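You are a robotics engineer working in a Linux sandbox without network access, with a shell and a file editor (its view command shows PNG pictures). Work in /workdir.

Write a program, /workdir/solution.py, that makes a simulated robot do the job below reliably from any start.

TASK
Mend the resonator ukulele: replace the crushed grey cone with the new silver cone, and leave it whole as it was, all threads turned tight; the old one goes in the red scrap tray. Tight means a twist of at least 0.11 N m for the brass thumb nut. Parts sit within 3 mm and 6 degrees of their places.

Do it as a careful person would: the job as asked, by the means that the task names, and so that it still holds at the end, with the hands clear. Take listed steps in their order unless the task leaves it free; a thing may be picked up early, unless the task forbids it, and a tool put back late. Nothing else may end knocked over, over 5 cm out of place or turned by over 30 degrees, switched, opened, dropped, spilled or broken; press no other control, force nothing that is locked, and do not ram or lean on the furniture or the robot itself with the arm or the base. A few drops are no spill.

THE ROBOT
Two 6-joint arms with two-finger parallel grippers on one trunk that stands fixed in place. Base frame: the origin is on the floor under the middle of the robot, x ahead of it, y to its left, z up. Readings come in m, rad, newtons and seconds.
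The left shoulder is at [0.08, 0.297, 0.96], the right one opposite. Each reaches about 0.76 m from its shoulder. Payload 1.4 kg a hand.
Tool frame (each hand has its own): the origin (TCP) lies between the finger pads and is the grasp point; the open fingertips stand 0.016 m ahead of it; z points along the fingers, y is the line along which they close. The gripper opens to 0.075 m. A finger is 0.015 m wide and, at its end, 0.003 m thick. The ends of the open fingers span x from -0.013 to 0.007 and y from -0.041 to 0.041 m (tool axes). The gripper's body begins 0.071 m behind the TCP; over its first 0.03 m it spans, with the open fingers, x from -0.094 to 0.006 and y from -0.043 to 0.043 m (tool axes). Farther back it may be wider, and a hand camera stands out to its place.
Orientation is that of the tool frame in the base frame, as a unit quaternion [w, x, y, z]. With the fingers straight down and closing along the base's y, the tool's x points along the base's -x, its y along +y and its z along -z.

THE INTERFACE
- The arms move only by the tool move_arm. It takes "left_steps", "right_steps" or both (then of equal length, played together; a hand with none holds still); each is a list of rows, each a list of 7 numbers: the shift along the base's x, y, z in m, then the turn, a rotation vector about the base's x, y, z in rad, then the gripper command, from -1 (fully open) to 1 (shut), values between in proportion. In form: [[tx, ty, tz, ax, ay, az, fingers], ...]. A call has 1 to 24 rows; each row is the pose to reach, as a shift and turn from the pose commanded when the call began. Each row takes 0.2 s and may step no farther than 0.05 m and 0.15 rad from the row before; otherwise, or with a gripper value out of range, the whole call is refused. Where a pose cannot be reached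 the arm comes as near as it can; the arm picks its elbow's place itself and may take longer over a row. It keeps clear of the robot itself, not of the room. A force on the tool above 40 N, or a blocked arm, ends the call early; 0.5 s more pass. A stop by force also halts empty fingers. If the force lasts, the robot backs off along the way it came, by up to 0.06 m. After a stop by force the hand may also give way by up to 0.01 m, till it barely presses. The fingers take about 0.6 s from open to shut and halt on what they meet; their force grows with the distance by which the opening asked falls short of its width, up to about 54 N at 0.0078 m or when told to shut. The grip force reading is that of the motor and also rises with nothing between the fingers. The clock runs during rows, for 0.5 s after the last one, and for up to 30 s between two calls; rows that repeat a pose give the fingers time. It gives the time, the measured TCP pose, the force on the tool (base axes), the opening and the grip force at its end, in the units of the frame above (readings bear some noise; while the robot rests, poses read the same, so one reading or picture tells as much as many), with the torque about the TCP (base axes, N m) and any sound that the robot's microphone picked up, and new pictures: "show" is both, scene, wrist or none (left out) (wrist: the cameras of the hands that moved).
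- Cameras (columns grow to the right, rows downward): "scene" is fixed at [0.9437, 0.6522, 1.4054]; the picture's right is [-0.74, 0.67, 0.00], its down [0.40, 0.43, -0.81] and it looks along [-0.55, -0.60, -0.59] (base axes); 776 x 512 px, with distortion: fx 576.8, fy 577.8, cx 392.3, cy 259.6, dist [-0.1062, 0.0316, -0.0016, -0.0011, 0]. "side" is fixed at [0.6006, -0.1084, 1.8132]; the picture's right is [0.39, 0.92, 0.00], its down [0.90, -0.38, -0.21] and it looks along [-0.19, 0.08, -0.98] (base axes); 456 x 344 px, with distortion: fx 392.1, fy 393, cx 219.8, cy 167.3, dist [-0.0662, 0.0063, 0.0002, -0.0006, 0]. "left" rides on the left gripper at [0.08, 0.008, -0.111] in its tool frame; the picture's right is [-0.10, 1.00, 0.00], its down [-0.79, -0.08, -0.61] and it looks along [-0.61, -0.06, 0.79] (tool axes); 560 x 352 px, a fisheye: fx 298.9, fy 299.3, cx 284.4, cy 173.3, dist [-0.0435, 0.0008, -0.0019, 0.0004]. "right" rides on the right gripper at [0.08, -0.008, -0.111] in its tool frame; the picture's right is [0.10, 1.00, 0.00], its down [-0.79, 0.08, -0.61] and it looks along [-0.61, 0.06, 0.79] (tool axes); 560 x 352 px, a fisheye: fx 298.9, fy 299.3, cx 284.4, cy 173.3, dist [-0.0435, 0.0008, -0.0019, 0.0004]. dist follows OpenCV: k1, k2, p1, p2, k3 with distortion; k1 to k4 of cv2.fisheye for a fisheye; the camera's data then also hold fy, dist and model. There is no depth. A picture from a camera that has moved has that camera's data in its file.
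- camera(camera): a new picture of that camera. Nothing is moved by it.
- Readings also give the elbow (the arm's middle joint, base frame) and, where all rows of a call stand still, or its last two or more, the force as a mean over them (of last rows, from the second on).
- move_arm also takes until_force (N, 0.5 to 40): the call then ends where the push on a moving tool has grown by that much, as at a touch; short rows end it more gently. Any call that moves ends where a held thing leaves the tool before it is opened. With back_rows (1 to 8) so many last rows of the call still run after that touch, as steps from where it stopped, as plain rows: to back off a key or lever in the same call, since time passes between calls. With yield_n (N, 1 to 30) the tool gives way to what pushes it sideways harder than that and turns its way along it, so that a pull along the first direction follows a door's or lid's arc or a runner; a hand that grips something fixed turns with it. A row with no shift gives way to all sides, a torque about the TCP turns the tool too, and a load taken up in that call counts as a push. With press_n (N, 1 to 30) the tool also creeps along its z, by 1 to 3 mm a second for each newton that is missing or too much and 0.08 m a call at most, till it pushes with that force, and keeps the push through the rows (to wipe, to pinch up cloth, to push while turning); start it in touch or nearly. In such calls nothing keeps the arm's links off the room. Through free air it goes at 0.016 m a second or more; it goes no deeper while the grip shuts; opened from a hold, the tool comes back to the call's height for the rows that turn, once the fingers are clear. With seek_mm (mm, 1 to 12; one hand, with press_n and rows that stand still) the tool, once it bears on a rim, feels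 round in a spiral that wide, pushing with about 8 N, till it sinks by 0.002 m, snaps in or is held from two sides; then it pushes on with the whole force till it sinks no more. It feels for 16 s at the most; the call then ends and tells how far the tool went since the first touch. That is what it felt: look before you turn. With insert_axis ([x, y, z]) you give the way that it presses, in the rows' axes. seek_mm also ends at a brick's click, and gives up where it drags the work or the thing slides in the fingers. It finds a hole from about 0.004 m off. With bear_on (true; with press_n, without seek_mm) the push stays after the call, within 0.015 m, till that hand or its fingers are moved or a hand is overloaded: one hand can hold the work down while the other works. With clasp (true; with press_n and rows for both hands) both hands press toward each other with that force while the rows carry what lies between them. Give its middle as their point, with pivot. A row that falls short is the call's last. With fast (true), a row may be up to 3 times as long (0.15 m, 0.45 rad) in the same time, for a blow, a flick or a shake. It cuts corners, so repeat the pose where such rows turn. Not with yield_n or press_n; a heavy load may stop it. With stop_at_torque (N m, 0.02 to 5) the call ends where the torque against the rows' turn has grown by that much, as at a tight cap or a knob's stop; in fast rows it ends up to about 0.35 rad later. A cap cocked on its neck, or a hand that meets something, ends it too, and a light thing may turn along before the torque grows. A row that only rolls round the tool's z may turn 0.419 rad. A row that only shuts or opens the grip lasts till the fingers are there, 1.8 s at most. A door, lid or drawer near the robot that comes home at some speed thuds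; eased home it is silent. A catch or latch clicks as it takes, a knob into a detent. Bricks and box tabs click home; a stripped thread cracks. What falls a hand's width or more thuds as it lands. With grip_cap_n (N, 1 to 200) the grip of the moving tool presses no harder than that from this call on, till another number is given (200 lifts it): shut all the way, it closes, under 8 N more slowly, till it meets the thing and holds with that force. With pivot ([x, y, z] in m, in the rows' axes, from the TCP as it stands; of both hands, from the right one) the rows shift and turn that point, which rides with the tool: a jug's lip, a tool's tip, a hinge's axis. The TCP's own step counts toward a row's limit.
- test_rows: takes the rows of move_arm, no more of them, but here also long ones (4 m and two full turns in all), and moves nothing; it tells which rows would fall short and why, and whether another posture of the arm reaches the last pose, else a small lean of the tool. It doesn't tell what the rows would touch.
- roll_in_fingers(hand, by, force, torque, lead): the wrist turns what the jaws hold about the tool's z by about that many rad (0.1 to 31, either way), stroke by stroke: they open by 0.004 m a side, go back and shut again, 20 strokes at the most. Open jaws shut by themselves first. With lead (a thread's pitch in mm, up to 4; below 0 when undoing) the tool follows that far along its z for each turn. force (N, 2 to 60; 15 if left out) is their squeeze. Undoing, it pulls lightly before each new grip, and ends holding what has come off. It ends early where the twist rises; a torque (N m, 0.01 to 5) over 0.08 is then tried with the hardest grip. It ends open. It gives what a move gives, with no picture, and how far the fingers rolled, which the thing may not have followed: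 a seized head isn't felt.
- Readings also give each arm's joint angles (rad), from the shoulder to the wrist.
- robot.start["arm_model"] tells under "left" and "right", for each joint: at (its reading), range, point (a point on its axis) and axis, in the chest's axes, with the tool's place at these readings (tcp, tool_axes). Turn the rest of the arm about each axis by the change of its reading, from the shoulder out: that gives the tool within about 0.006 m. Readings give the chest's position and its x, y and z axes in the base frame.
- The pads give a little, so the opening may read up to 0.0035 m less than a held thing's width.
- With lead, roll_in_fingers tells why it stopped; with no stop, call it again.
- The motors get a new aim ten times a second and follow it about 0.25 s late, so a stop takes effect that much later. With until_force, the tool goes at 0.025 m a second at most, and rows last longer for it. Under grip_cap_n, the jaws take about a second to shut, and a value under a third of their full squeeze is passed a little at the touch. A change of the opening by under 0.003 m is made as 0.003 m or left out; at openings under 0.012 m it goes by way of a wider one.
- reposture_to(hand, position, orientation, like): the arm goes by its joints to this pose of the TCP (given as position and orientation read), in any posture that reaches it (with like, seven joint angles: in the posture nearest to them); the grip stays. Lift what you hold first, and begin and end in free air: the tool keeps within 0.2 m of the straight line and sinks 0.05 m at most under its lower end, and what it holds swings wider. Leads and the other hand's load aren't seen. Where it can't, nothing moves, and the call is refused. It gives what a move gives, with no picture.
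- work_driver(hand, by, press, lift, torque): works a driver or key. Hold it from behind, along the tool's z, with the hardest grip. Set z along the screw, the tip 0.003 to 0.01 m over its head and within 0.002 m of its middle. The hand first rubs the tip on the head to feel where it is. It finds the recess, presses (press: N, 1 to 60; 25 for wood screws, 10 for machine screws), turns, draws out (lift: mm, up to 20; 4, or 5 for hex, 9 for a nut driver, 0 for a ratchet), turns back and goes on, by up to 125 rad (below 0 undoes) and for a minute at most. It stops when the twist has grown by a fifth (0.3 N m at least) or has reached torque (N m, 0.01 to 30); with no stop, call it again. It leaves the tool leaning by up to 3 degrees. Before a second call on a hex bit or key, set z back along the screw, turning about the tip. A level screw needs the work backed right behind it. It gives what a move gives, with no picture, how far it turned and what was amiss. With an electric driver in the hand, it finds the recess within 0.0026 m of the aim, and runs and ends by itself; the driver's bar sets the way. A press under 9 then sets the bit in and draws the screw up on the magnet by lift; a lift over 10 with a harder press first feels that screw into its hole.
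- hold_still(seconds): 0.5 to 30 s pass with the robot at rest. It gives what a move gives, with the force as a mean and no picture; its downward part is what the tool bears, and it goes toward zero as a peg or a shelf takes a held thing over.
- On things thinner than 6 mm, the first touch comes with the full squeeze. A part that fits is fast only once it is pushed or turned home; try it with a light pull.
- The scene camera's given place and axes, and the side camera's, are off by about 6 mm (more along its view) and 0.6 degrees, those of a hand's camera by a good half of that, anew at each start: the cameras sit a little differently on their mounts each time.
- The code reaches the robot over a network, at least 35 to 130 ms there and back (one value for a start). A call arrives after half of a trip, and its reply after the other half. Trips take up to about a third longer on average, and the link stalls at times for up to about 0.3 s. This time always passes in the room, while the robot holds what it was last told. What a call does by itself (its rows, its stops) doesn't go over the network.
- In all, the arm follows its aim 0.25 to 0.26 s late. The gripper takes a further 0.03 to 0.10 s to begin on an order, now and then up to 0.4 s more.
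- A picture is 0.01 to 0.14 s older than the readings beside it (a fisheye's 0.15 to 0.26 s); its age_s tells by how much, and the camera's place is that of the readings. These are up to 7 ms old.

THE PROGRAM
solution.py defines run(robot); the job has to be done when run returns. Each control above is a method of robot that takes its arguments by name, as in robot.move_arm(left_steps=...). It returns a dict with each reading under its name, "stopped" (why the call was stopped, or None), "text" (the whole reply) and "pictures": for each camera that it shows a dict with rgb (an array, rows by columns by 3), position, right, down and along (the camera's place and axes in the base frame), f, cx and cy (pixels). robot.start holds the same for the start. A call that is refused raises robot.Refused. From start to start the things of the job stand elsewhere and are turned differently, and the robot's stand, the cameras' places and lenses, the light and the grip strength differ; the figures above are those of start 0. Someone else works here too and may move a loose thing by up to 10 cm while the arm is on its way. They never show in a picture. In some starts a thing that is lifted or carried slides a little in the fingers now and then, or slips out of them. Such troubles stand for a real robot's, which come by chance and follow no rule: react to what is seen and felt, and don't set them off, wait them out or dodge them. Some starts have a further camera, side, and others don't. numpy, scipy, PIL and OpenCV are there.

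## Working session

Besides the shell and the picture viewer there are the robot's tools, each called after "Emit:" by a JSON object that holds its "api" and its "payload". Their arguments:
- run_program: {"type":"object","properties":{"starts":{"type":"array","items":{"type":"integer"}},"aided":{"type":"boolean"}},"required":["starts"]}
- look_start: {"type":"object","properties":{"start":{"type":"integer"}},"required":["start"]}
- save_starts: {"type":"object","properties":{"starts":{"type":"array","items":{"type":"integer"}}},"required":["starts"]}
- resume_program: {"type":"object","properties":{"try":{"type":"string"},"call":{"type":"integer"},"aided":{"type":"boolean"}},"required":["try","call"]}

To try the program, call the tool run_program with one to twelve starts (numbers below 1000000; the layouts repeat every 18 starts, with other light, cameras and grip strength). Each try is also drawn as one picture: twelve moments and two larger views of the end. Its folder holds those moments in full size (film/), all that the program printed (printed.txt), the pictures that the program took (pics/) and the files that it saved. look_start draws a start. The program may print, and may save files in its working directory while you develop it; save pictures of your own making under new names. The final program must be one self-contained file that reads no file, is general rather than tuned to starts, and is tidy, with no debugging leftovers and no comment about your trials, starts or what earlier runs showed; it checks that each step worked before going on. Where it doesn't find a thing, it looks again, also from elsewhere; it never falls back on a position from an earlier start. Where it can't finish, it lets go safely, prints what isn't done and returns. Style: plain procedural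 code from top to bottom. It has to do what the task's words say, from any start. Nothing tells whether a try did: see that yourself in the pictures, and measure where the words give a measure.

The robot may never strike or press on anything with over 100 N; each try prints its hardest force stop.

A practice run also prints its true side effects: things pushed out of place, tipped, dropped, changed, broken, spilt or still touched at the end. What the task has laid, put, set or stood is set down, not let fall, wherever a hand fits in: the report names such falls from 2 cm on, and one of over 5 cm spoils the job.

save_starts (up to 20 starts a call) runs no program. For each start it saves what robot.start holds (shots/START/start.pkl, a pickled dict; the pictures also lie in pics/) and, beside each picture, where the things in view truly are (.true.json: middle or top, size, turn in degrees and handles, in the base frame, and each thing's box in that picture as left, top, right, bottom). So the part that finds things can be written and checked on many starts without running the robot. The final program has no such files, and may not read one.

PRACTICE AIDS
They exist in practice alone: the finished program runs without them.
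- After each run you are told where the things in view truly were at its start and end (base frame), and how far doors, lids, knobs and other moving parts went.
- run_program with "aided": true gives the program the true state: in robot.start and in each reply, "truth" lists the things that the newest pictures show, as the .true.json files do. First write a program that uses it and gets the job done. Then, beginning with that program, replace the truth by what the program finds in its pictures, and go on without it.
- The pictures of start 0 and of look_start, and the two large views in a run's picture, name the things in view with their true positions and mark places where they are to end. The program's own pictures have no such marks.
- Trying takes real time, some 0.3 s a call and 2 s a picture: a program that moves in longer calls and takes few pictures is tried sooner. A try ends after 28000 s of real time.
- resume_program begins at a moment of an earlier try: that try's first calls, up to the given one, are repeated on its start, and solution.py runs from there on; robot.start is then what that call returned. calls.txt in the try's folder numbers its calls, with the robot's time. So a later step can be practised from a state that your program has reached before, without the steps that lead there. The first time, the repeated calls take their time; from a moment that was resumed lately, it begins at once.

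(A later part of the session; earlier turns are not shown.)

```bash
cd /workdir && wc -l src/*.py && cat src/a_geom.py src/b_parts.py src/c_vision.py
```

```text
   92 src/a_geom.py
   94 src/b_parts.py
  144 src/c_vision.py
  125 src/d_arm.py
  133 src/e_move.py
  300 src/f_things.py
  171 src/g_room.py
  275 src/h_carry.py
  178 src/i_nuts.py
  162 src/y_run.py
  106 src/z_dev.py
 1780 total
from contextlib import suppress
from types import SimpleNamespace

import cv2
import numpy as np
from numpy.linalg import inv, norm
from scipy.ndimage import map_coordinates
from scipy.optimize import least_squares
from scipy.spatial.transform import Rotation

MM = 0.001
DEG = np.pi / 180
UP = np.array([0.0, 0.0, 1.0])


class Trouble(Exception):
    """A step could not be done."""


# ---------------------------------------------------------------- poses and cameras

def rigid(turn=np.eye(3), place=(0, 0, 0)):
    pose = np.eye(4)
    pose[:3, :3], pose[:3, 3] = turn, place
    return pose


def rot(vector):
    return cv2.Rodrigues(np.array(vector, float))[0]


def rotvec(turn):
    return Rotation.from_matrix(turn).as_rotvec()


def twist(x):
    return rigid(rot(x[3:6]), x[:3])


def untwist(pose):
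    return np.r_[pose[:3, 3], rotvec(pose[:3, :3])]


def level(x, y, z, yaw=0.0):
    return rigid(rot(UP * yaw), (x, y, z))


def raised(pose, height):
    return level(0, 0, height) @ pose


def apply(pose, points):
    return np.asarray(points, float) @ pose[:3, :3].T + pose[:3, 3]


def yaw_of(pose):
    return np.arctan2(pose[1, 0] - pose[0, 1], pose[0, 0] + pose[1, 1])


def levelled(pose):
    return level(*pose[:3, 3], yaw_of(pose))


def wrap(angle):
    return (angle + np.pi) % (2 * np.pi) - np.pi


def squared_up(axes):
    u, _, v = np.linalg.svd(axes)
    return u @ v


def camera_pose(picture):
    return rigid(squared_up(np.c_[picture['right'], picture['down'], picture['along']]), picture['position'])


def project(view, points):
    """Pixels of points given in the world."""
    lens, k = view.lens, view.lens['dist']
    x, y, z = np.moveaxis((points - view.pose[:3, 3]) @ view.pose[:3, :3], -1, 0)
    if lens['model'] == 'fisheye':
        r = np.hypot(x, y) + 1e-12
        t = np.minimum(np.arctan2(r, z), 1.6)
        s = t * np.polyval([k[3], k[2], k[1], k[0], 1], t * t) / r
        u, v = x * s, y * s
    else:
        x, y = x / np.maximum(z, MM), y / np.maximum(z, MM)
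        r2 = np.minimum(x * x + y * y, 1.5)
        s = np.polyval([k[4], k[1], k[0], 1], r2)
        u = x * s + 2 * k[2] * x * y + k[3] * (r2 + 2 * x * x)
        v = y * s + 2 * k[3] * x * y + k[2] * (r2 + 2 * y * y)
    return np.stack([lens['f'] * u + lens['cx'], lens['fy'] * v + lens['cy']], -1)


# ---------------------------------------------------------------- the parts' shapes
# An outline is rows of: point, direction along it, colour layer, the sign of that layer's rise outward,
# and from where the edge shows (1: from outside only, -1: from inside only, 0: from everywhere).

LIGHT, GREEN, YELLOW, TEAL, BRASS = range(5)
TABLE = 0.740
DECK = TABLE + 58 * MM


def ring(x, y, z, radius, count, layer, sign, arc=(0, 360)):
    a = np.interp(np.arange(count) + 0.5, [0, count], arc) * DEG
    cos, sin, one = np.cos(a), np.sin(a), np.ones(count)
    return np.c_[(x + radius * cos) * MM, (y + radius * sin) * MM, z * MM * one, -sin, cos, 0 * one,
                 layer * one, sign * one, 0 * one]


def stroke(start, end, count, layer, sign):
    start, step = np.array(start, float), np.subtract(end, start)
    points = start + step * ((np.arange(count) + 0.5) / count)[:, None]
    return np.c_[points * MM, np.tile([*(step / norm(step)), layer, sign, 0], (count, 1))]


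def prism(top, depth):
    """The silhouette of an upright wall that reaches depth millimetres down from the outline top."""
    return np.vstack([top + [0, 0, 0, 0, 0, 0, 0, 0, -1], top + [0, 0, -depth * MM, 0, 0, 0, 0, 0, 1]])


def box(x, y, z, spacing, layer, sign):
    corners = np.array([(x, -y, z), (x, y, z), (-x, y, z), (-x, -y, z), (x, -y, z)])
    return np.vstack([stroke(a, b, max(2, int(norm(b - a) / spacing)), layer, sign)
                      for a, b in zip(corners, corners[1:])])


def plate_dots():
    dots = []
    for radius, height, phase, size in ((64, 4.3, 0, 3.6), (52, 7.0, 7.5, 2.8), (41, 9.5, 0, 2.1)):
        for angle in (np.arange(24) * 15 + phase) * DEG:
            x, y = radius * np.cos(angle), radius * np.sin(angle)
            if abs(x) > 12 or radius > 60:
                dots.append(ring(x, y, 0, size, 6, LIGHT, 1))
                dots[-1][:, 2] = height * MM - 0.225 * (norm(dots[-1][:, :2], axis=1) - radius * MM)
    return np.vstack(dots)


def finger_outline(gap):
    """The fingers' edges as the hand's camera sees them, in the tool's frame."""
    edges = []
    for side in (1, -1):
        for start, end, count in (((-9.6, 0, 12), (-33.0, 1.0, -15), 14), ((6, 6.4, -4), (6, 3.3, 13), 8),
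                                  ((6, 17.7, -35), (6, 7.7, -11), 12), ((2, 0, 16), (-4, 0, 16), 3),
                                  ((6, 1.7, 16), (6, 0.7, 16), 1)):
            ends = [(x, side * (gap / MM / 2 + y), z) for x, y, z in (start, end)]
            edges.append(stroke(*ends, count, LIGHT, side))
    return np.vstack(edges)


def finger_blocks(gap):
    """Convex blocks that hold the fingers and the front of the gripper, in the tool's frame."""
    tip = [(6, 0, 16), (6, 3, 16), (-6, 0, 16), (-6, 3, 16), (6, 0, -8), (6, 7, -8), (-27, 0, -8), (-27, 7, -8)]
    root = tip[4:] + [(6, 0, -55), (6, 26, -55), (-68, 0, -55), (-68, 26, -55)]
    blocks = [(np.array(block) * MM + [0, gap / 2, 0]) * [1, side, 1] for block in (tip, root) for side in (1, -1)]
    return blocks + [np.array([(x, y, z) for x in (6, -94) for y in (-60, 0, 60) for z in (-56, -100)]) * MM]


def mound(radius, top_radius, height):
    """Two rings of points that enclose a round part."""
    return ring(0, 0, 0, radius, 24, 0, 0)[:, :3], ring(0, 0, height, top_radius, 24, 0, 0)[:, :3]


# The body's frame is on its deck, in the middle of the well, x toward the neck; the seated plate shares it.
STUDS = [(85 * np.cos(a * DEG), 85 * np.sin(a * DEG)) for a in (180, 50, -50)]
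SOUND_HOLES = np.vstack([ring(130, y, 0.2, 11, 24, LIGHT, 1) for y in (38, -38)])
RIM = np.vstack([ring(0, 0, -1, 99.3, 48, TEAL, -1, (55, 305)), ring(102, 0, -1, 71.1, 12, TEAL, -1, (15, 95)),
                 ring(102, 0, -1, 71.1, 12, TEAL, -1, (-95, -15))])
SIDES = prism(RIM, 56)
OPEN_BODY = np.vstack([SOUND_HOLES, SIDES[:len(RIM)], ring(0, 0, 0, 76.6, 96, TEAL, 1)])
BODY_HULL = (np.vstack([RIM[:, :3] - UP * 57 * MM, [173 * MM, 0, -58 * MM]]), RIM[:, :3] + UP * 11 * MM)

# A loose part's frame is in the middle of its underside; the plate's strap and the bridge's saddle run along y.
PLATE_RIMS = np.vstack([ring(0, 0, 1.7, 94.3, 72, GREEN, 1), ring(0, 0, 11.4, 27.7, 24, LIGHT, 1)])
PLATE = np.vstack([plate_dots(), PLATE_RIMS, stroke((10, -20, 28), (10, 20, 28), 12, LIGHT, -1),
                   stroke((-10, 20, 28), (-10, -20, 28), 12, LIGHT, -1),
                   *[ring(x, y, 1.7, 2.9, 10, LIGHT, 0) for x, y in STUDS]])
COVERED_BODY = np.vstack([PLATE, SOUND_HOLES])
NUT = np.vstack([prism(ring(0, 0, 8.8, 7.6, 32, BRASS, -1), 8.7), ring(0, 0, 9, 2.7, 12, LIGHT, 1)])
BRIDGE_DISC = prism(ring(0, 0, 7.7, 22, 48, LIGHT, 1), 7.4)
BRIDGE = np.vstack([BRIDGE_DISC, box(1.9, 19, 16, 2, LIGHT, -1)])
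HUB = ring(0, 0, 31, 11.8, 32, LIGHT, 0)
CONE = np.vstack([ring(0, 0, 0.5, 75.4, 96, GREEN, 1), ring(0, 0, 0.5, 70, 48, LIGHT, 0), HUB])
CRUSHED_CONE = np.vstack([ring(0, 0, 0.5, 75.4, 96, GREEN, 0), HUB])
TRAY = prism(box(97.5, 97.5, 28, 6, GREEN, 1), 27)
TRAY_HULL = tuple(box(99, 99, z, 6, 0, 0)[:, :3] for z in (0, 28))


# ---------------------------------------------------------------- finding outlines in pictures

def make_view(picture, pose):
    """A picture split into colour contrasts, with the camera's pose and the pixels that may be used."""
    rgb = cv2.GaussianBlur(picture['rgb'].astype(np.float32), (0, 0), 0.6)
    r, g, b = np.moveaxis(rgb, -1, 0)
    layers = np.stack([(r + g + b) / 3, g - r, (r + g) / 2 - b, b - r, 120 * (r + g - 2 * b) / (r + g + 30)])
    scale = cv2.GaussianBlur(layers[LIGHT], (0, 0), 2) + 30
    return SimpleNamespace(lens=picture, pose=pose, rgb=rgb, layers=layers, scale=scale,
                           clear=np.ones(r.shape, np.float32))


def hide(view, points, margin=3):
    """Leave out the part of the picture that a convex thing covers."""
    hull = cv2.convexHull(np.clip(project(view, points), -2000, 2000).round().astype(np.int32))
    cv2.fillConvexPoly(view.clear, hull, 0)
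    cv2.polylines(view.clear, [hull], True, 0, 2 * margin)


def sample(image, pixels):
    return map_coordinates(image, [pixels[..., 1], pixels[..., 0]], order=1)


def showing(view, shape, pose):
    """Which points of an outline show from the side on which the camera is."""
    toward = apply(inv(pose), view.pose[:3, 3]) - shape[:, :3]
    return shape[:, 8] * (toward[:, 0] * shape[:, 4] - toward[:, 1] * shape[:, 3]) >= 0


def top_down(view, images, middle, half, cell):
    """Images laid flat on the level plane through middle; rows run along y, columns along x."""
    steps = np.arange(-half, half + 1) * cell
    x, y = np.meshgrid(middle[0] + steps, middle[1] + steps)
    pixels = project(view, np.stack([x, y, np.full_like(x, middle[2])], -1)).astype(np.float32)
    return [cv2.remap(image, pixels[..., 0], pixels[..., 1], cv2.INTER_LINEAR) for image in images]


def search(view, shape, guess, reach, turns, cell=MM, count=1):
    """Slide an outline over the plane of its guessed pose, with each of some turns: the best (score, pose) pairs."""
    eye = view.pose[:3, 3]
    plane = apply(guess, shape[:, :3])[:, 2].mean()
    size = int(1.3 * norm(shape[:, :2], axis=1).max() / cell) + 12
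    span = int(reach / cell) + 1
    middle = np.r_[guess[:2, 3], plane]
    clear, scale, *layers = top_down(view, [view.clear, view.scale, *view.layers], middle, size + span, cell)
    clear = cv2.erode(clear, np.ones((5, 5)))
    slopes = {}
    for layer in np.unique(shape[:, 6]).astype(int):
        flat = cv2.GaussianBlur(layers[layer], (0, 0), 1.0)
        slope = (cv2.Sobel(flat, -1, 1, 0) + 1j * cv2.Sobel(flat, -1, 0, 1)) / np.maximum(scale, 1)
        slopes[layer] = clear * slope / (abs(slope) + 0.15)
    best, best_turn = np.full((2 * span + 1,) * 2, -1.0), np.zeros((2 * span + 1,) * 2, int)
    for k, turn in enumerate(turns):
        pose = guess @ rigid(rot(turn))
        points, along = apply(pose, shape[:, :3]), shape[:, 3:6] @ pose[:3, :3].T
        shown = showing(view, shape, pose)
        points = eye + (points - eye) * ((plane - eye[2]) / (points[:, 2] - eye[2]))[:, None]
        column, row = np.clip(((points - middle)[:, :2] / cell).round().astype(int) + size, 0, 2 * size).T
        outward = along[:, 1] - 1j * along[:, 0]
        score = 0
        for layer, slope in slopes.items():
            for signed in (True, False):
                chosen = shown & (shape[:, 6] == layer) & ((shape[:, 7] != 0) == signed)
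                if chosen.any():
                    stencil = np.zeros((2 * size + 1,) * 2, complex)
                    np.add.at(stencil, (row[chosen], column[chosen]),
                              (outward * shape[:, 7] if signed else outward ** 2)[chosen])
                    field = slope if signed else slope ** 2 / (abs(slope) + 1e-9)
                    for part in (np.real, np.imag):
                        score = score + cv2.matchTemplate(np.float32(part(field)), np.float32(part(stencil)),
                                                          cv2.TM_CCORR) / shown.sum()
        best_turn[score > best] = k
        best = np.maximum(best, score)
    found = []
    for _ in range(count):
        row, column = np.unravel_index(best.argmax(), best.shape)
        shift = level((column - span) * cell, (row - span) * cell, 0)
        found.append((best[row, column], shift @ guess @ rigid(rot(turns[best_turn[row, column]]))))
        cv2.circle(best, (int(column), int(row)), 5, -1, -1)
    return found


def find_edges(view, shape, pose, width):
    """Across each point of an outline, the strongest fitting edge within width pixels."""
    points = apply(pose, shape[:, :3])
    pixels = project(view, points)
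    along = project(view, points + 0.1 * MM * shape[:, 3:6] @ pose[:3, :3].T) - pixels
    across = np.c_[-along[:, 1], along[:, 0]] / (norm(along, axis=1)[:, None] + 1e-12)
    steps = np.arange(-width - 1, width + 1.01, 0.25)
    track = pixels[:, None] + across[:, None] * steps[:, None]
    profile = np.zeros(track.shape[:2])
    for layer in np.unique(shape[:, 6]).astype(int):
        profile[shape[:, 6] == layer] = sample(view.layers[layer], track[shape[:, 6] == layer])
    rise = profile[:, 8:] - profile[:, :-8]
    rise = np.where(shape[:, 7:8] == 0, abs(rise), rise * shape[:, 7:8])
    peak, each = rise.argmax(1), np.arange(len(shape))
    inner = np.clip(peak, 1, rise.shape[1] - 2)
    a, b, c = rise[each, inner - 1], rise[each, inner], rise[each, inner + 1]
    offset = steps[4:-4][inner] + 0.25 * np.clip(0.5 * (a - c) / (a - 2 * b + c - 1e-9), -1, 1)
    visible = (sample(view.clear, track[:, [0, len(steps) // 2, -1]]) > 0.99).all(1) & showing(view, shape, pose)
    strong = visible & (peak == inner) & (b > 0.045 * sample(view.scale, pixels))
    return pixels + across * offset[:, None], across, visible, strong


def fit(view, shape, start, spread, widths=(5, 3, 2, 2), guess=None):
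    """Fit an outline's pose to the edges in a view, near guess as far as spread says.

    Gives the pose, its doubt, how many of the outline's points lie on an edge, and their share of the visible ones.
    """
    guess = start if guess is None else guess
    x = untwist(inv(guess) @ start) / spread

    def misses(x):
        return ((project(view, apply(guess @ twist(x * spread), shape[:, :3])) - edge) * across).sum(1)[strong]

    for width in widths:
        edge, across, visible, strong = find_edges(view, shape, guess @ twist(x * spread), width)
        for _ in range(4):
            miss = misses(x)
            slope = np.stack([(misses(x + 1e-3 * step) - miss) / 1e-3 for step in np.eye(6)], 1)
            weight = 2 / (1 + (miss / (0.25 * width)) ** 2)
            doubt = inv(slope.T * weight @ slope + np.eye(6))
            x = x - doubt @ (slope.T @ (weight * miss) + x)
    hits = int((abs(misses(x)) < 1).sum())
    return SimpleNamespace(pose=guess @ twist(x * spread), doubt=np.sqrt(np.diag(doubt)) * spread,
                           hits=hits, share=hits / max(16, visible.sum()))


def best_of(fits):
    """The first of some fits, unless a later one is clearly better; the rest is left untried after a very good one."""
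    best = None
    for found in fits:
        if best is None or found.hits > 1.12 * best.hits + 2:
            best = found
        if best.share > 0.85:
            break
    return best


def freedom(slide, rise, slant, turn):
    """Spread of a fit: millimetres along and above the thing's plane, degrees of slant and turn."""
    return np.array([slide * MM, slide * MM, rise * MM, slant * DEG, slant * DEG, turn * DEG])
```

```bash
cd /workdir && cat src/d_arm.py src/e_move.py
```

```text
# ---------------------------------------------------------------- the arms: read pose and true pose

JOINTS = [0, 1, 3, 4, 5, 6]


def make_arm(robot, side):
    start, model = robot.start, robot.start['arm_model'][side]
    chest = rigid(squared_up(np.array(start['chest axes']).T), start['chest position'])
    axes = np.array(model['axis'])[JOINTS] @ chest[:3, :3].T
    arm = SimpleNamespace(robot=robot, side=side, axes=axes / norm(axes, axis=1)[:, None],
                          pivots=apply(chest, np.array(model['point'])[JOINTS]),
                          zero=np.array(model['at'])[JOINTS], limits=np.array(model['range'])[JOINTS],
                          tool=chest @ rigid(squared_up(np.array(model['tool_axes']).T), model['tcp']),
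                          errors=np.zeros(len(ERROR_SPREAD)), opening=0.075, load=None, held=None, ready=False)
    take_reading(arm, start)
    arm.aim = arm.read
    arm.mount = arm.given_mount = inv(arm.read) @ camera_pose(start['pictures'][side])
    return arm


def take_reading(arm, reply):
    w, x, y, z = reply[arm.side + '_orientation']
    arm.reply = reply
    arm.read = rigid(Rotation.from_quat([x, y, z, w]).as_matrix(), reply[arm.side + '_position'])
    arm.angles = np.array(reply[arm.side + '_joint angles'])[JOINTS]
    arm.gap = reply[arm.side + '_finger_gap']


def chain(arm, angles):
    """The tool's pose, and the joints' axes and pivots, at these joint angles."""
    pose, axes, pivots = np.eye(4), np.zeros((6, 3)), np.zeros((6, 3))
    for j in range(6):
        axes[j], pivots[j] = pose[:3, :3] @ arm.axes[j], apply(pose, arm.pivots[j])
        turn = rot(arm.axes[j] * (angles[j] - arm.zero[j]))
        pose = pose @ rigid(turn, arm.pivots[j] - turn @ arm.pivots[j])
    return pose @ arm.tool, axes, pivots


def joint_angles(arm, pose, seed=None):
    """Joint angles that give a read pose, elbow up; None beyond the arm's reach."""
    if seed is None:
        wrist = apply(pose, [-0.044, 0, -0.2]) - arm.pivots[0]
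        bearing = np.arctan2(wrist[1], wrist[0])
        roll = wrap(np.arctan2(-pose[0, 1], pose[1, 1]) - bearing)
        seed = [bearing * arm.axes[0, 2], 0.7, 1.3, 1.0, np.pi / 2, roll * np.sign(arm.axes[5, 2])]
    angles = np.array(seed, float)
    for _ in range(25):
        tool, axes, pivots = chain(arm, angles)
        miss = np.r_[pose[:3, 3] - tool[:3, 3], 0.2 * cv2.Rodrigues(pose[:3, :3] @ tool[:3, :3].T)[0].ravel()]
        if norm(miss) < 0.02 * MM:
            return angles
        slope = np.r_[np.cross(axes, tool[:3, 3] - pivots).T, 0.2 * axes.T]
        step = np.linalg.solve(slope.T @ slope + 1e-6 * np.eye(6), slope.T @ miss)
        angles += step * min(1, 0.4 / abs(step).max())
        angles[2] = max(angles[2], 0.3)
    return None


# Errors of an arm: six joint offsets, the sag of three joints under the arm's weight, and a height.
ERROR_SPREAD = np.array([0.01, 0.03, 0.03, 0.03, 0.03, 0.04, 0.03, 0.03, 0.05, 0.004])


def correction(arm, angles, errors):
    """What takes the read pose to the true one at these joint angles."""
    tool, axes, pivots = chain(arm, angles)
    lever = (axes * np.cross(apply(tool, [-0.044, 0, -0.15]) - pivots, -UP)).sum(1)
    offsets = errors[:6] + np.r_[0, errors[6:9], 0, 0] * lever
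    return level(0, 0, errors[9]) @ chain(arm, angles + offsets)[0] @ inv(tool)


def true_pose(arm):
    return correction(arm, arm.angles, arm.errors) @ arm.read


def to_read(arm, pose, seed=None):
    """The read pose and the joint angles at which the tool truly has this pose; None, None if there are none."""
    read = pose if seed is None else inv(correction(arm, seed, arm.errors)) @ pose
    for _ in range(2):
        seed = joint_angles(arm, read, seed)
        if seed is None:
            return None, None
        read = inv(correction(arm, seed, arm.errors)) @ pose
    return read, seed


def hand_pose(point, heading, tilt, pinch=(0, 0, 0)):
    """The tool's pose with its point pinch at point, the fingers leaning toward heading by tilt."""
    turn = rot(UP * heading) @ rot([0, -tilt, 0]) @ np.diag([-1.0, 1.0, -1.0])
    return rigid(turn, point - turn @ np.array(pinch, float))


def calibrate_mount(arm, picture):
    """Find the hand camera's place from the fingers in its picture."""
    view, outline = make_view(picture, arm.given_mount), finger_outline(arm.gap)
    sight = arm.given_mount[:3, 2]
    found = max((fit(view, outline, rigid(place=sight * depth * MM), freedom(10, 10, 0.3, 0.3),
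                     (16, 10, 6, 4, 2, 2), np.eye(4)) for depth in (-8, 0, 8)), key=lambda found: found.share)
    return inv(found.pose) @ arm.given_mount, found.share


def hand_view(arm, hide_fingers=True):
    """The newest picture of the hand's camera."""
    tool = true_pose(arm)
    view = make_view(arm.reply['pictures'][arm.side], tool @ arm.mount)
    for block in finger_blocks(arm.gap) if hide_fingers else ():
        hide(view, apply(tool, block))
    return view


def calibrate_arm(arm, sightings):
    """Fit the arm's errors to sightings of the level body: joint angles, read pose, its pose from the tool, doubt."""
    def misses(x):
        body, rows = level(x[0], x[1], DECK, x[2]), [x[3:]]
        for angles, read, seen, doubt in sightings:
            off = untwist(inv(body) @ correction(arm, angles, x[3:] * ERROR_SPREAD) @ read @ seen)
            rows.append(off / np.hypot(freedom(0.6, 0.4, 0.15, 0.15), 2 * doubt))
        return np.concatenate(rows)

    first = sightings[0][1] @ sightings[0][2]
    result = least_squares(misses, np.r_[first[:2, 3], yaw_of(first), arm.errors / ERROR_SPREAD],
                           loss='soft_l1', f_scale=2, x_scale='jac')
    arm.errors = result.x[3:] * ERROR_SPREAD
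    return level(*result.x[:2], DECK, result.x[2]), np.sqrt(np.mean(result.fun ** 2))


# ---------------------------------------------------------------- moving

CRUISE = DECK + 72 * MM
TIP = np.array([0, 0, 16 * MM])
BEAM_FRONT, BEAM_TOP = 0.172, 0.865


def bearing(arm, point):
    x, y = point[:2] - arm.pivots[0, :2]
    return np.arctan2(y, x)


def heading_of(tool):
    return np.arctan2(-tool[0, 1], tool[1, 1])


def pinch_pose(point, heading, tilt):
    """The tool's pose for gripping what stands over point, with the fingertips' lowest corner at its height."""
    x = 6 * MM * min(tilt / 0.9, 1)
    return hand_pose(point + UP * (6 * MM - x) * np.sin(tilt), heading, tilt, TIP + [x, 0, 0])


def at_cruise(tool):
    return raised(tool, max(0, CRUISE - apply(tool, TIP)[2]))


def in_reach(arm, tool, spare=1):
    """Whether the arm gets there, for a plan with something to spare, and its camera keeps off its shoulder."""
    from_base = [norm(pose[:2, 3] - arm.pivots[0, :2]) for pose in (tool, tool @ arm.mount)]
    if from_base[0] > 0.75 or from_base[1] < 0.1 + 0.01 * spare:
        return False
    angles, margin = to_read(arm, tool)[1], 0.01 + 0.06 * spare
    return angles is not None and angles[2] > 0.33 + 0.36 * spare and \
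        (angles > arm.limits[:, 0] + margin).all() and (angles < arm.limits[:, 1] - margin).all()


def play(arm, reads, openings, **options):
    """Run one call's rows, which go through these read poses at these finger openings."""
    rows = [[*(read[:3, 3] - arm.aim[:3, 3]).tolist(), *rotvec(read[:3, :3] @ arm.aim[:3, :3].T).tolist(),
             float(1 - opening / 0.0375)] for read, opening in zip(reads, openings)]
    take_reading(arm, arm.robot.move_arm(**{arm.side + '_steps': rows}, **options))
    arm.opening, arm.aim = openings[-1], reads[-1]
    stopped, off = arm.reply['stopped'], untwist(inv(arm.aim) @ arm.read)
    off = max(norm(off[:3]), 0.15 * norm(off[3:]))
    if stopped or off > (4 if 'out of reach' in arm.reply['text'] else 20) * MM:
        arm.aim = arm.read
    if stopped and 'stop_at_torque' not in options or not stopped and off > 20 * MM:
        raise Trouble(stopped or 'the arm did not get where it was sent')


def follow(arm, poses, openings=None, look=False, **options):
    """Go through true poses, a row for each or as many as the rows' limits ask; with look, take a picture there."""
    pace = 3 if options.get('fast') else 1
    reads, gaps, angles = [arm.aim], [], arm.angles
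    for pose, opening in zip(poses, openings or [arm.opening] * len(poses)):
        solved = to_read(arm, pose, angles)[1]
        angles = angles if solved is None else solved
        read, last = inv(correction(arm, angles, arm.errors)) @ pose, reads[-1]
        shift, spin = read[:3, 3] - last[:3, 3], rotvec(read[:3, :3] @ last[:3, :3].T)
        count = int(max(norm(shift) / 0.048, norm(spin) / 0.148) / pace) + 1
        reads += [rigid(rot(spin * k) @ last[:3, :3], last[:3, 3] + shift * k)
                  for k in np.linspace(0, 1, count + 1)[1:]]
        gaps += [opening] * count
    reads, gaps = reads[1:] + reads[-1:] * 2 * look, gaps + gaps[-1:] * 2 * look
    while len(reads) > 24:
        play(arm, reads[:20], gaps[:20], **options)
        reads, gaps = reads[20:], gaps[20:]
    play(arm, reads, gaps, **options, **({'show': 'wrist'} if look else {}))


def aimed_pose(arm):
    return correction(arm, arm.angles, arm.errors) @ arm.aim


def sweep_round(arm, start, end, step=0.04):
    """Poses from start to end that swing round the arm's base and turn the hand through its forward heading."""
    ends = []
    for tool in (start, end):
        angle, heading = bearing(arm, tool[:3, 3]), heading_of(tool)
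        ends.append([norm(tool[:2, 3] - arm.pivots[0, :2]), angle, tool[2, 3], wrap(heading - angle),
                     *rotvec(tool[:3, :3] @ hand_pose(UP, heading, 0)[:3, :3].T) @ rot(UP * heading)])
    change = np.subtract(ends[1], ends[0])
    length = norm([change[0], change[1] * max(ends[0][0], ends[1][0]), change[2]])
    count = int(max(length / step, norm([change[1] + change[3], *change[4:6]]) / 0.135, abs(change[3]) / 0.2)) + 1
    poses = []
    for radius, angle, z, swing, *lean in np.linspace(*ends, count + 1)[1:]:
        place = [*arm.pivots[0, :2] + radius * np.array([np.cos(angle), np.sin(angle)]), z]
        poses.append(rigid(rot(UP * (angle + swing)) @ rot(lean) @ np.diag([-1.0, 1.0, -1.0]), place))
    return poses


def move(arm, tool, step=0.03, **options):
    follow(arm, sweep_round(arm, aimed_pose(arm), tool, step), **options)


def travel(arm, tool, **options):
    """Go to a pose by way of a height at which the hand and its load clear everything on the table."""
    start = aimed_pose(arm)
    inward = -rot(UP * bearing(arm, start[:3, 3]))[:, 0]
    tops = [level(*inward * 0.01 * k) @ at_cruise(start) for k in range(6)]
    stops = [start, next((top for top in tops if in_reach(arm, top, 0)), tops[0]), at_cruise(tool), tool]
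    poses = [pose for leg in zip(stops, stops[1:]) if not np.allclose(*leg, atol=2 * MM)
             for pose in sweep_round(arm, *leg)]
    follow(arm, poses or [tool], **options)


def nudge(arm, tool, look=False):
    """Go to a nearby pose, making up for how far the joints' friction holds the hand off its aim."""
    follow(arm, [tool @ inv(true_pose(arm)) @ aimed_pose(arm)] * (2 - look), look=look)


def upthrust(arm):
    return arm.reply[arm.side + '_ft_force'][2]


def settle(arm, tool):
    """Go down to a pose, or as far as the fingertips get without pressing on what they meet."""
    move(arm, tool, 0.015)
    if upthrust(arm) > 3:
        tool = raised(tool, true_pose(arm)[2, 3] - tool[2, 3] + 1.5 * MM)
    nudge(arm, tool)


def set_fingers(arm, opening, **options):
    play(arm, [arm.aim] * 3, [opening] * 3, **options)


def park(arm):
    side = 1 if arm.side == 'left' else -1
    arm.opening = 0.075
    travel(arm, hand_pose(np.array([0.26, 0.45 * side, 0.95]), 0.6 * side, 10 * DEG))
```

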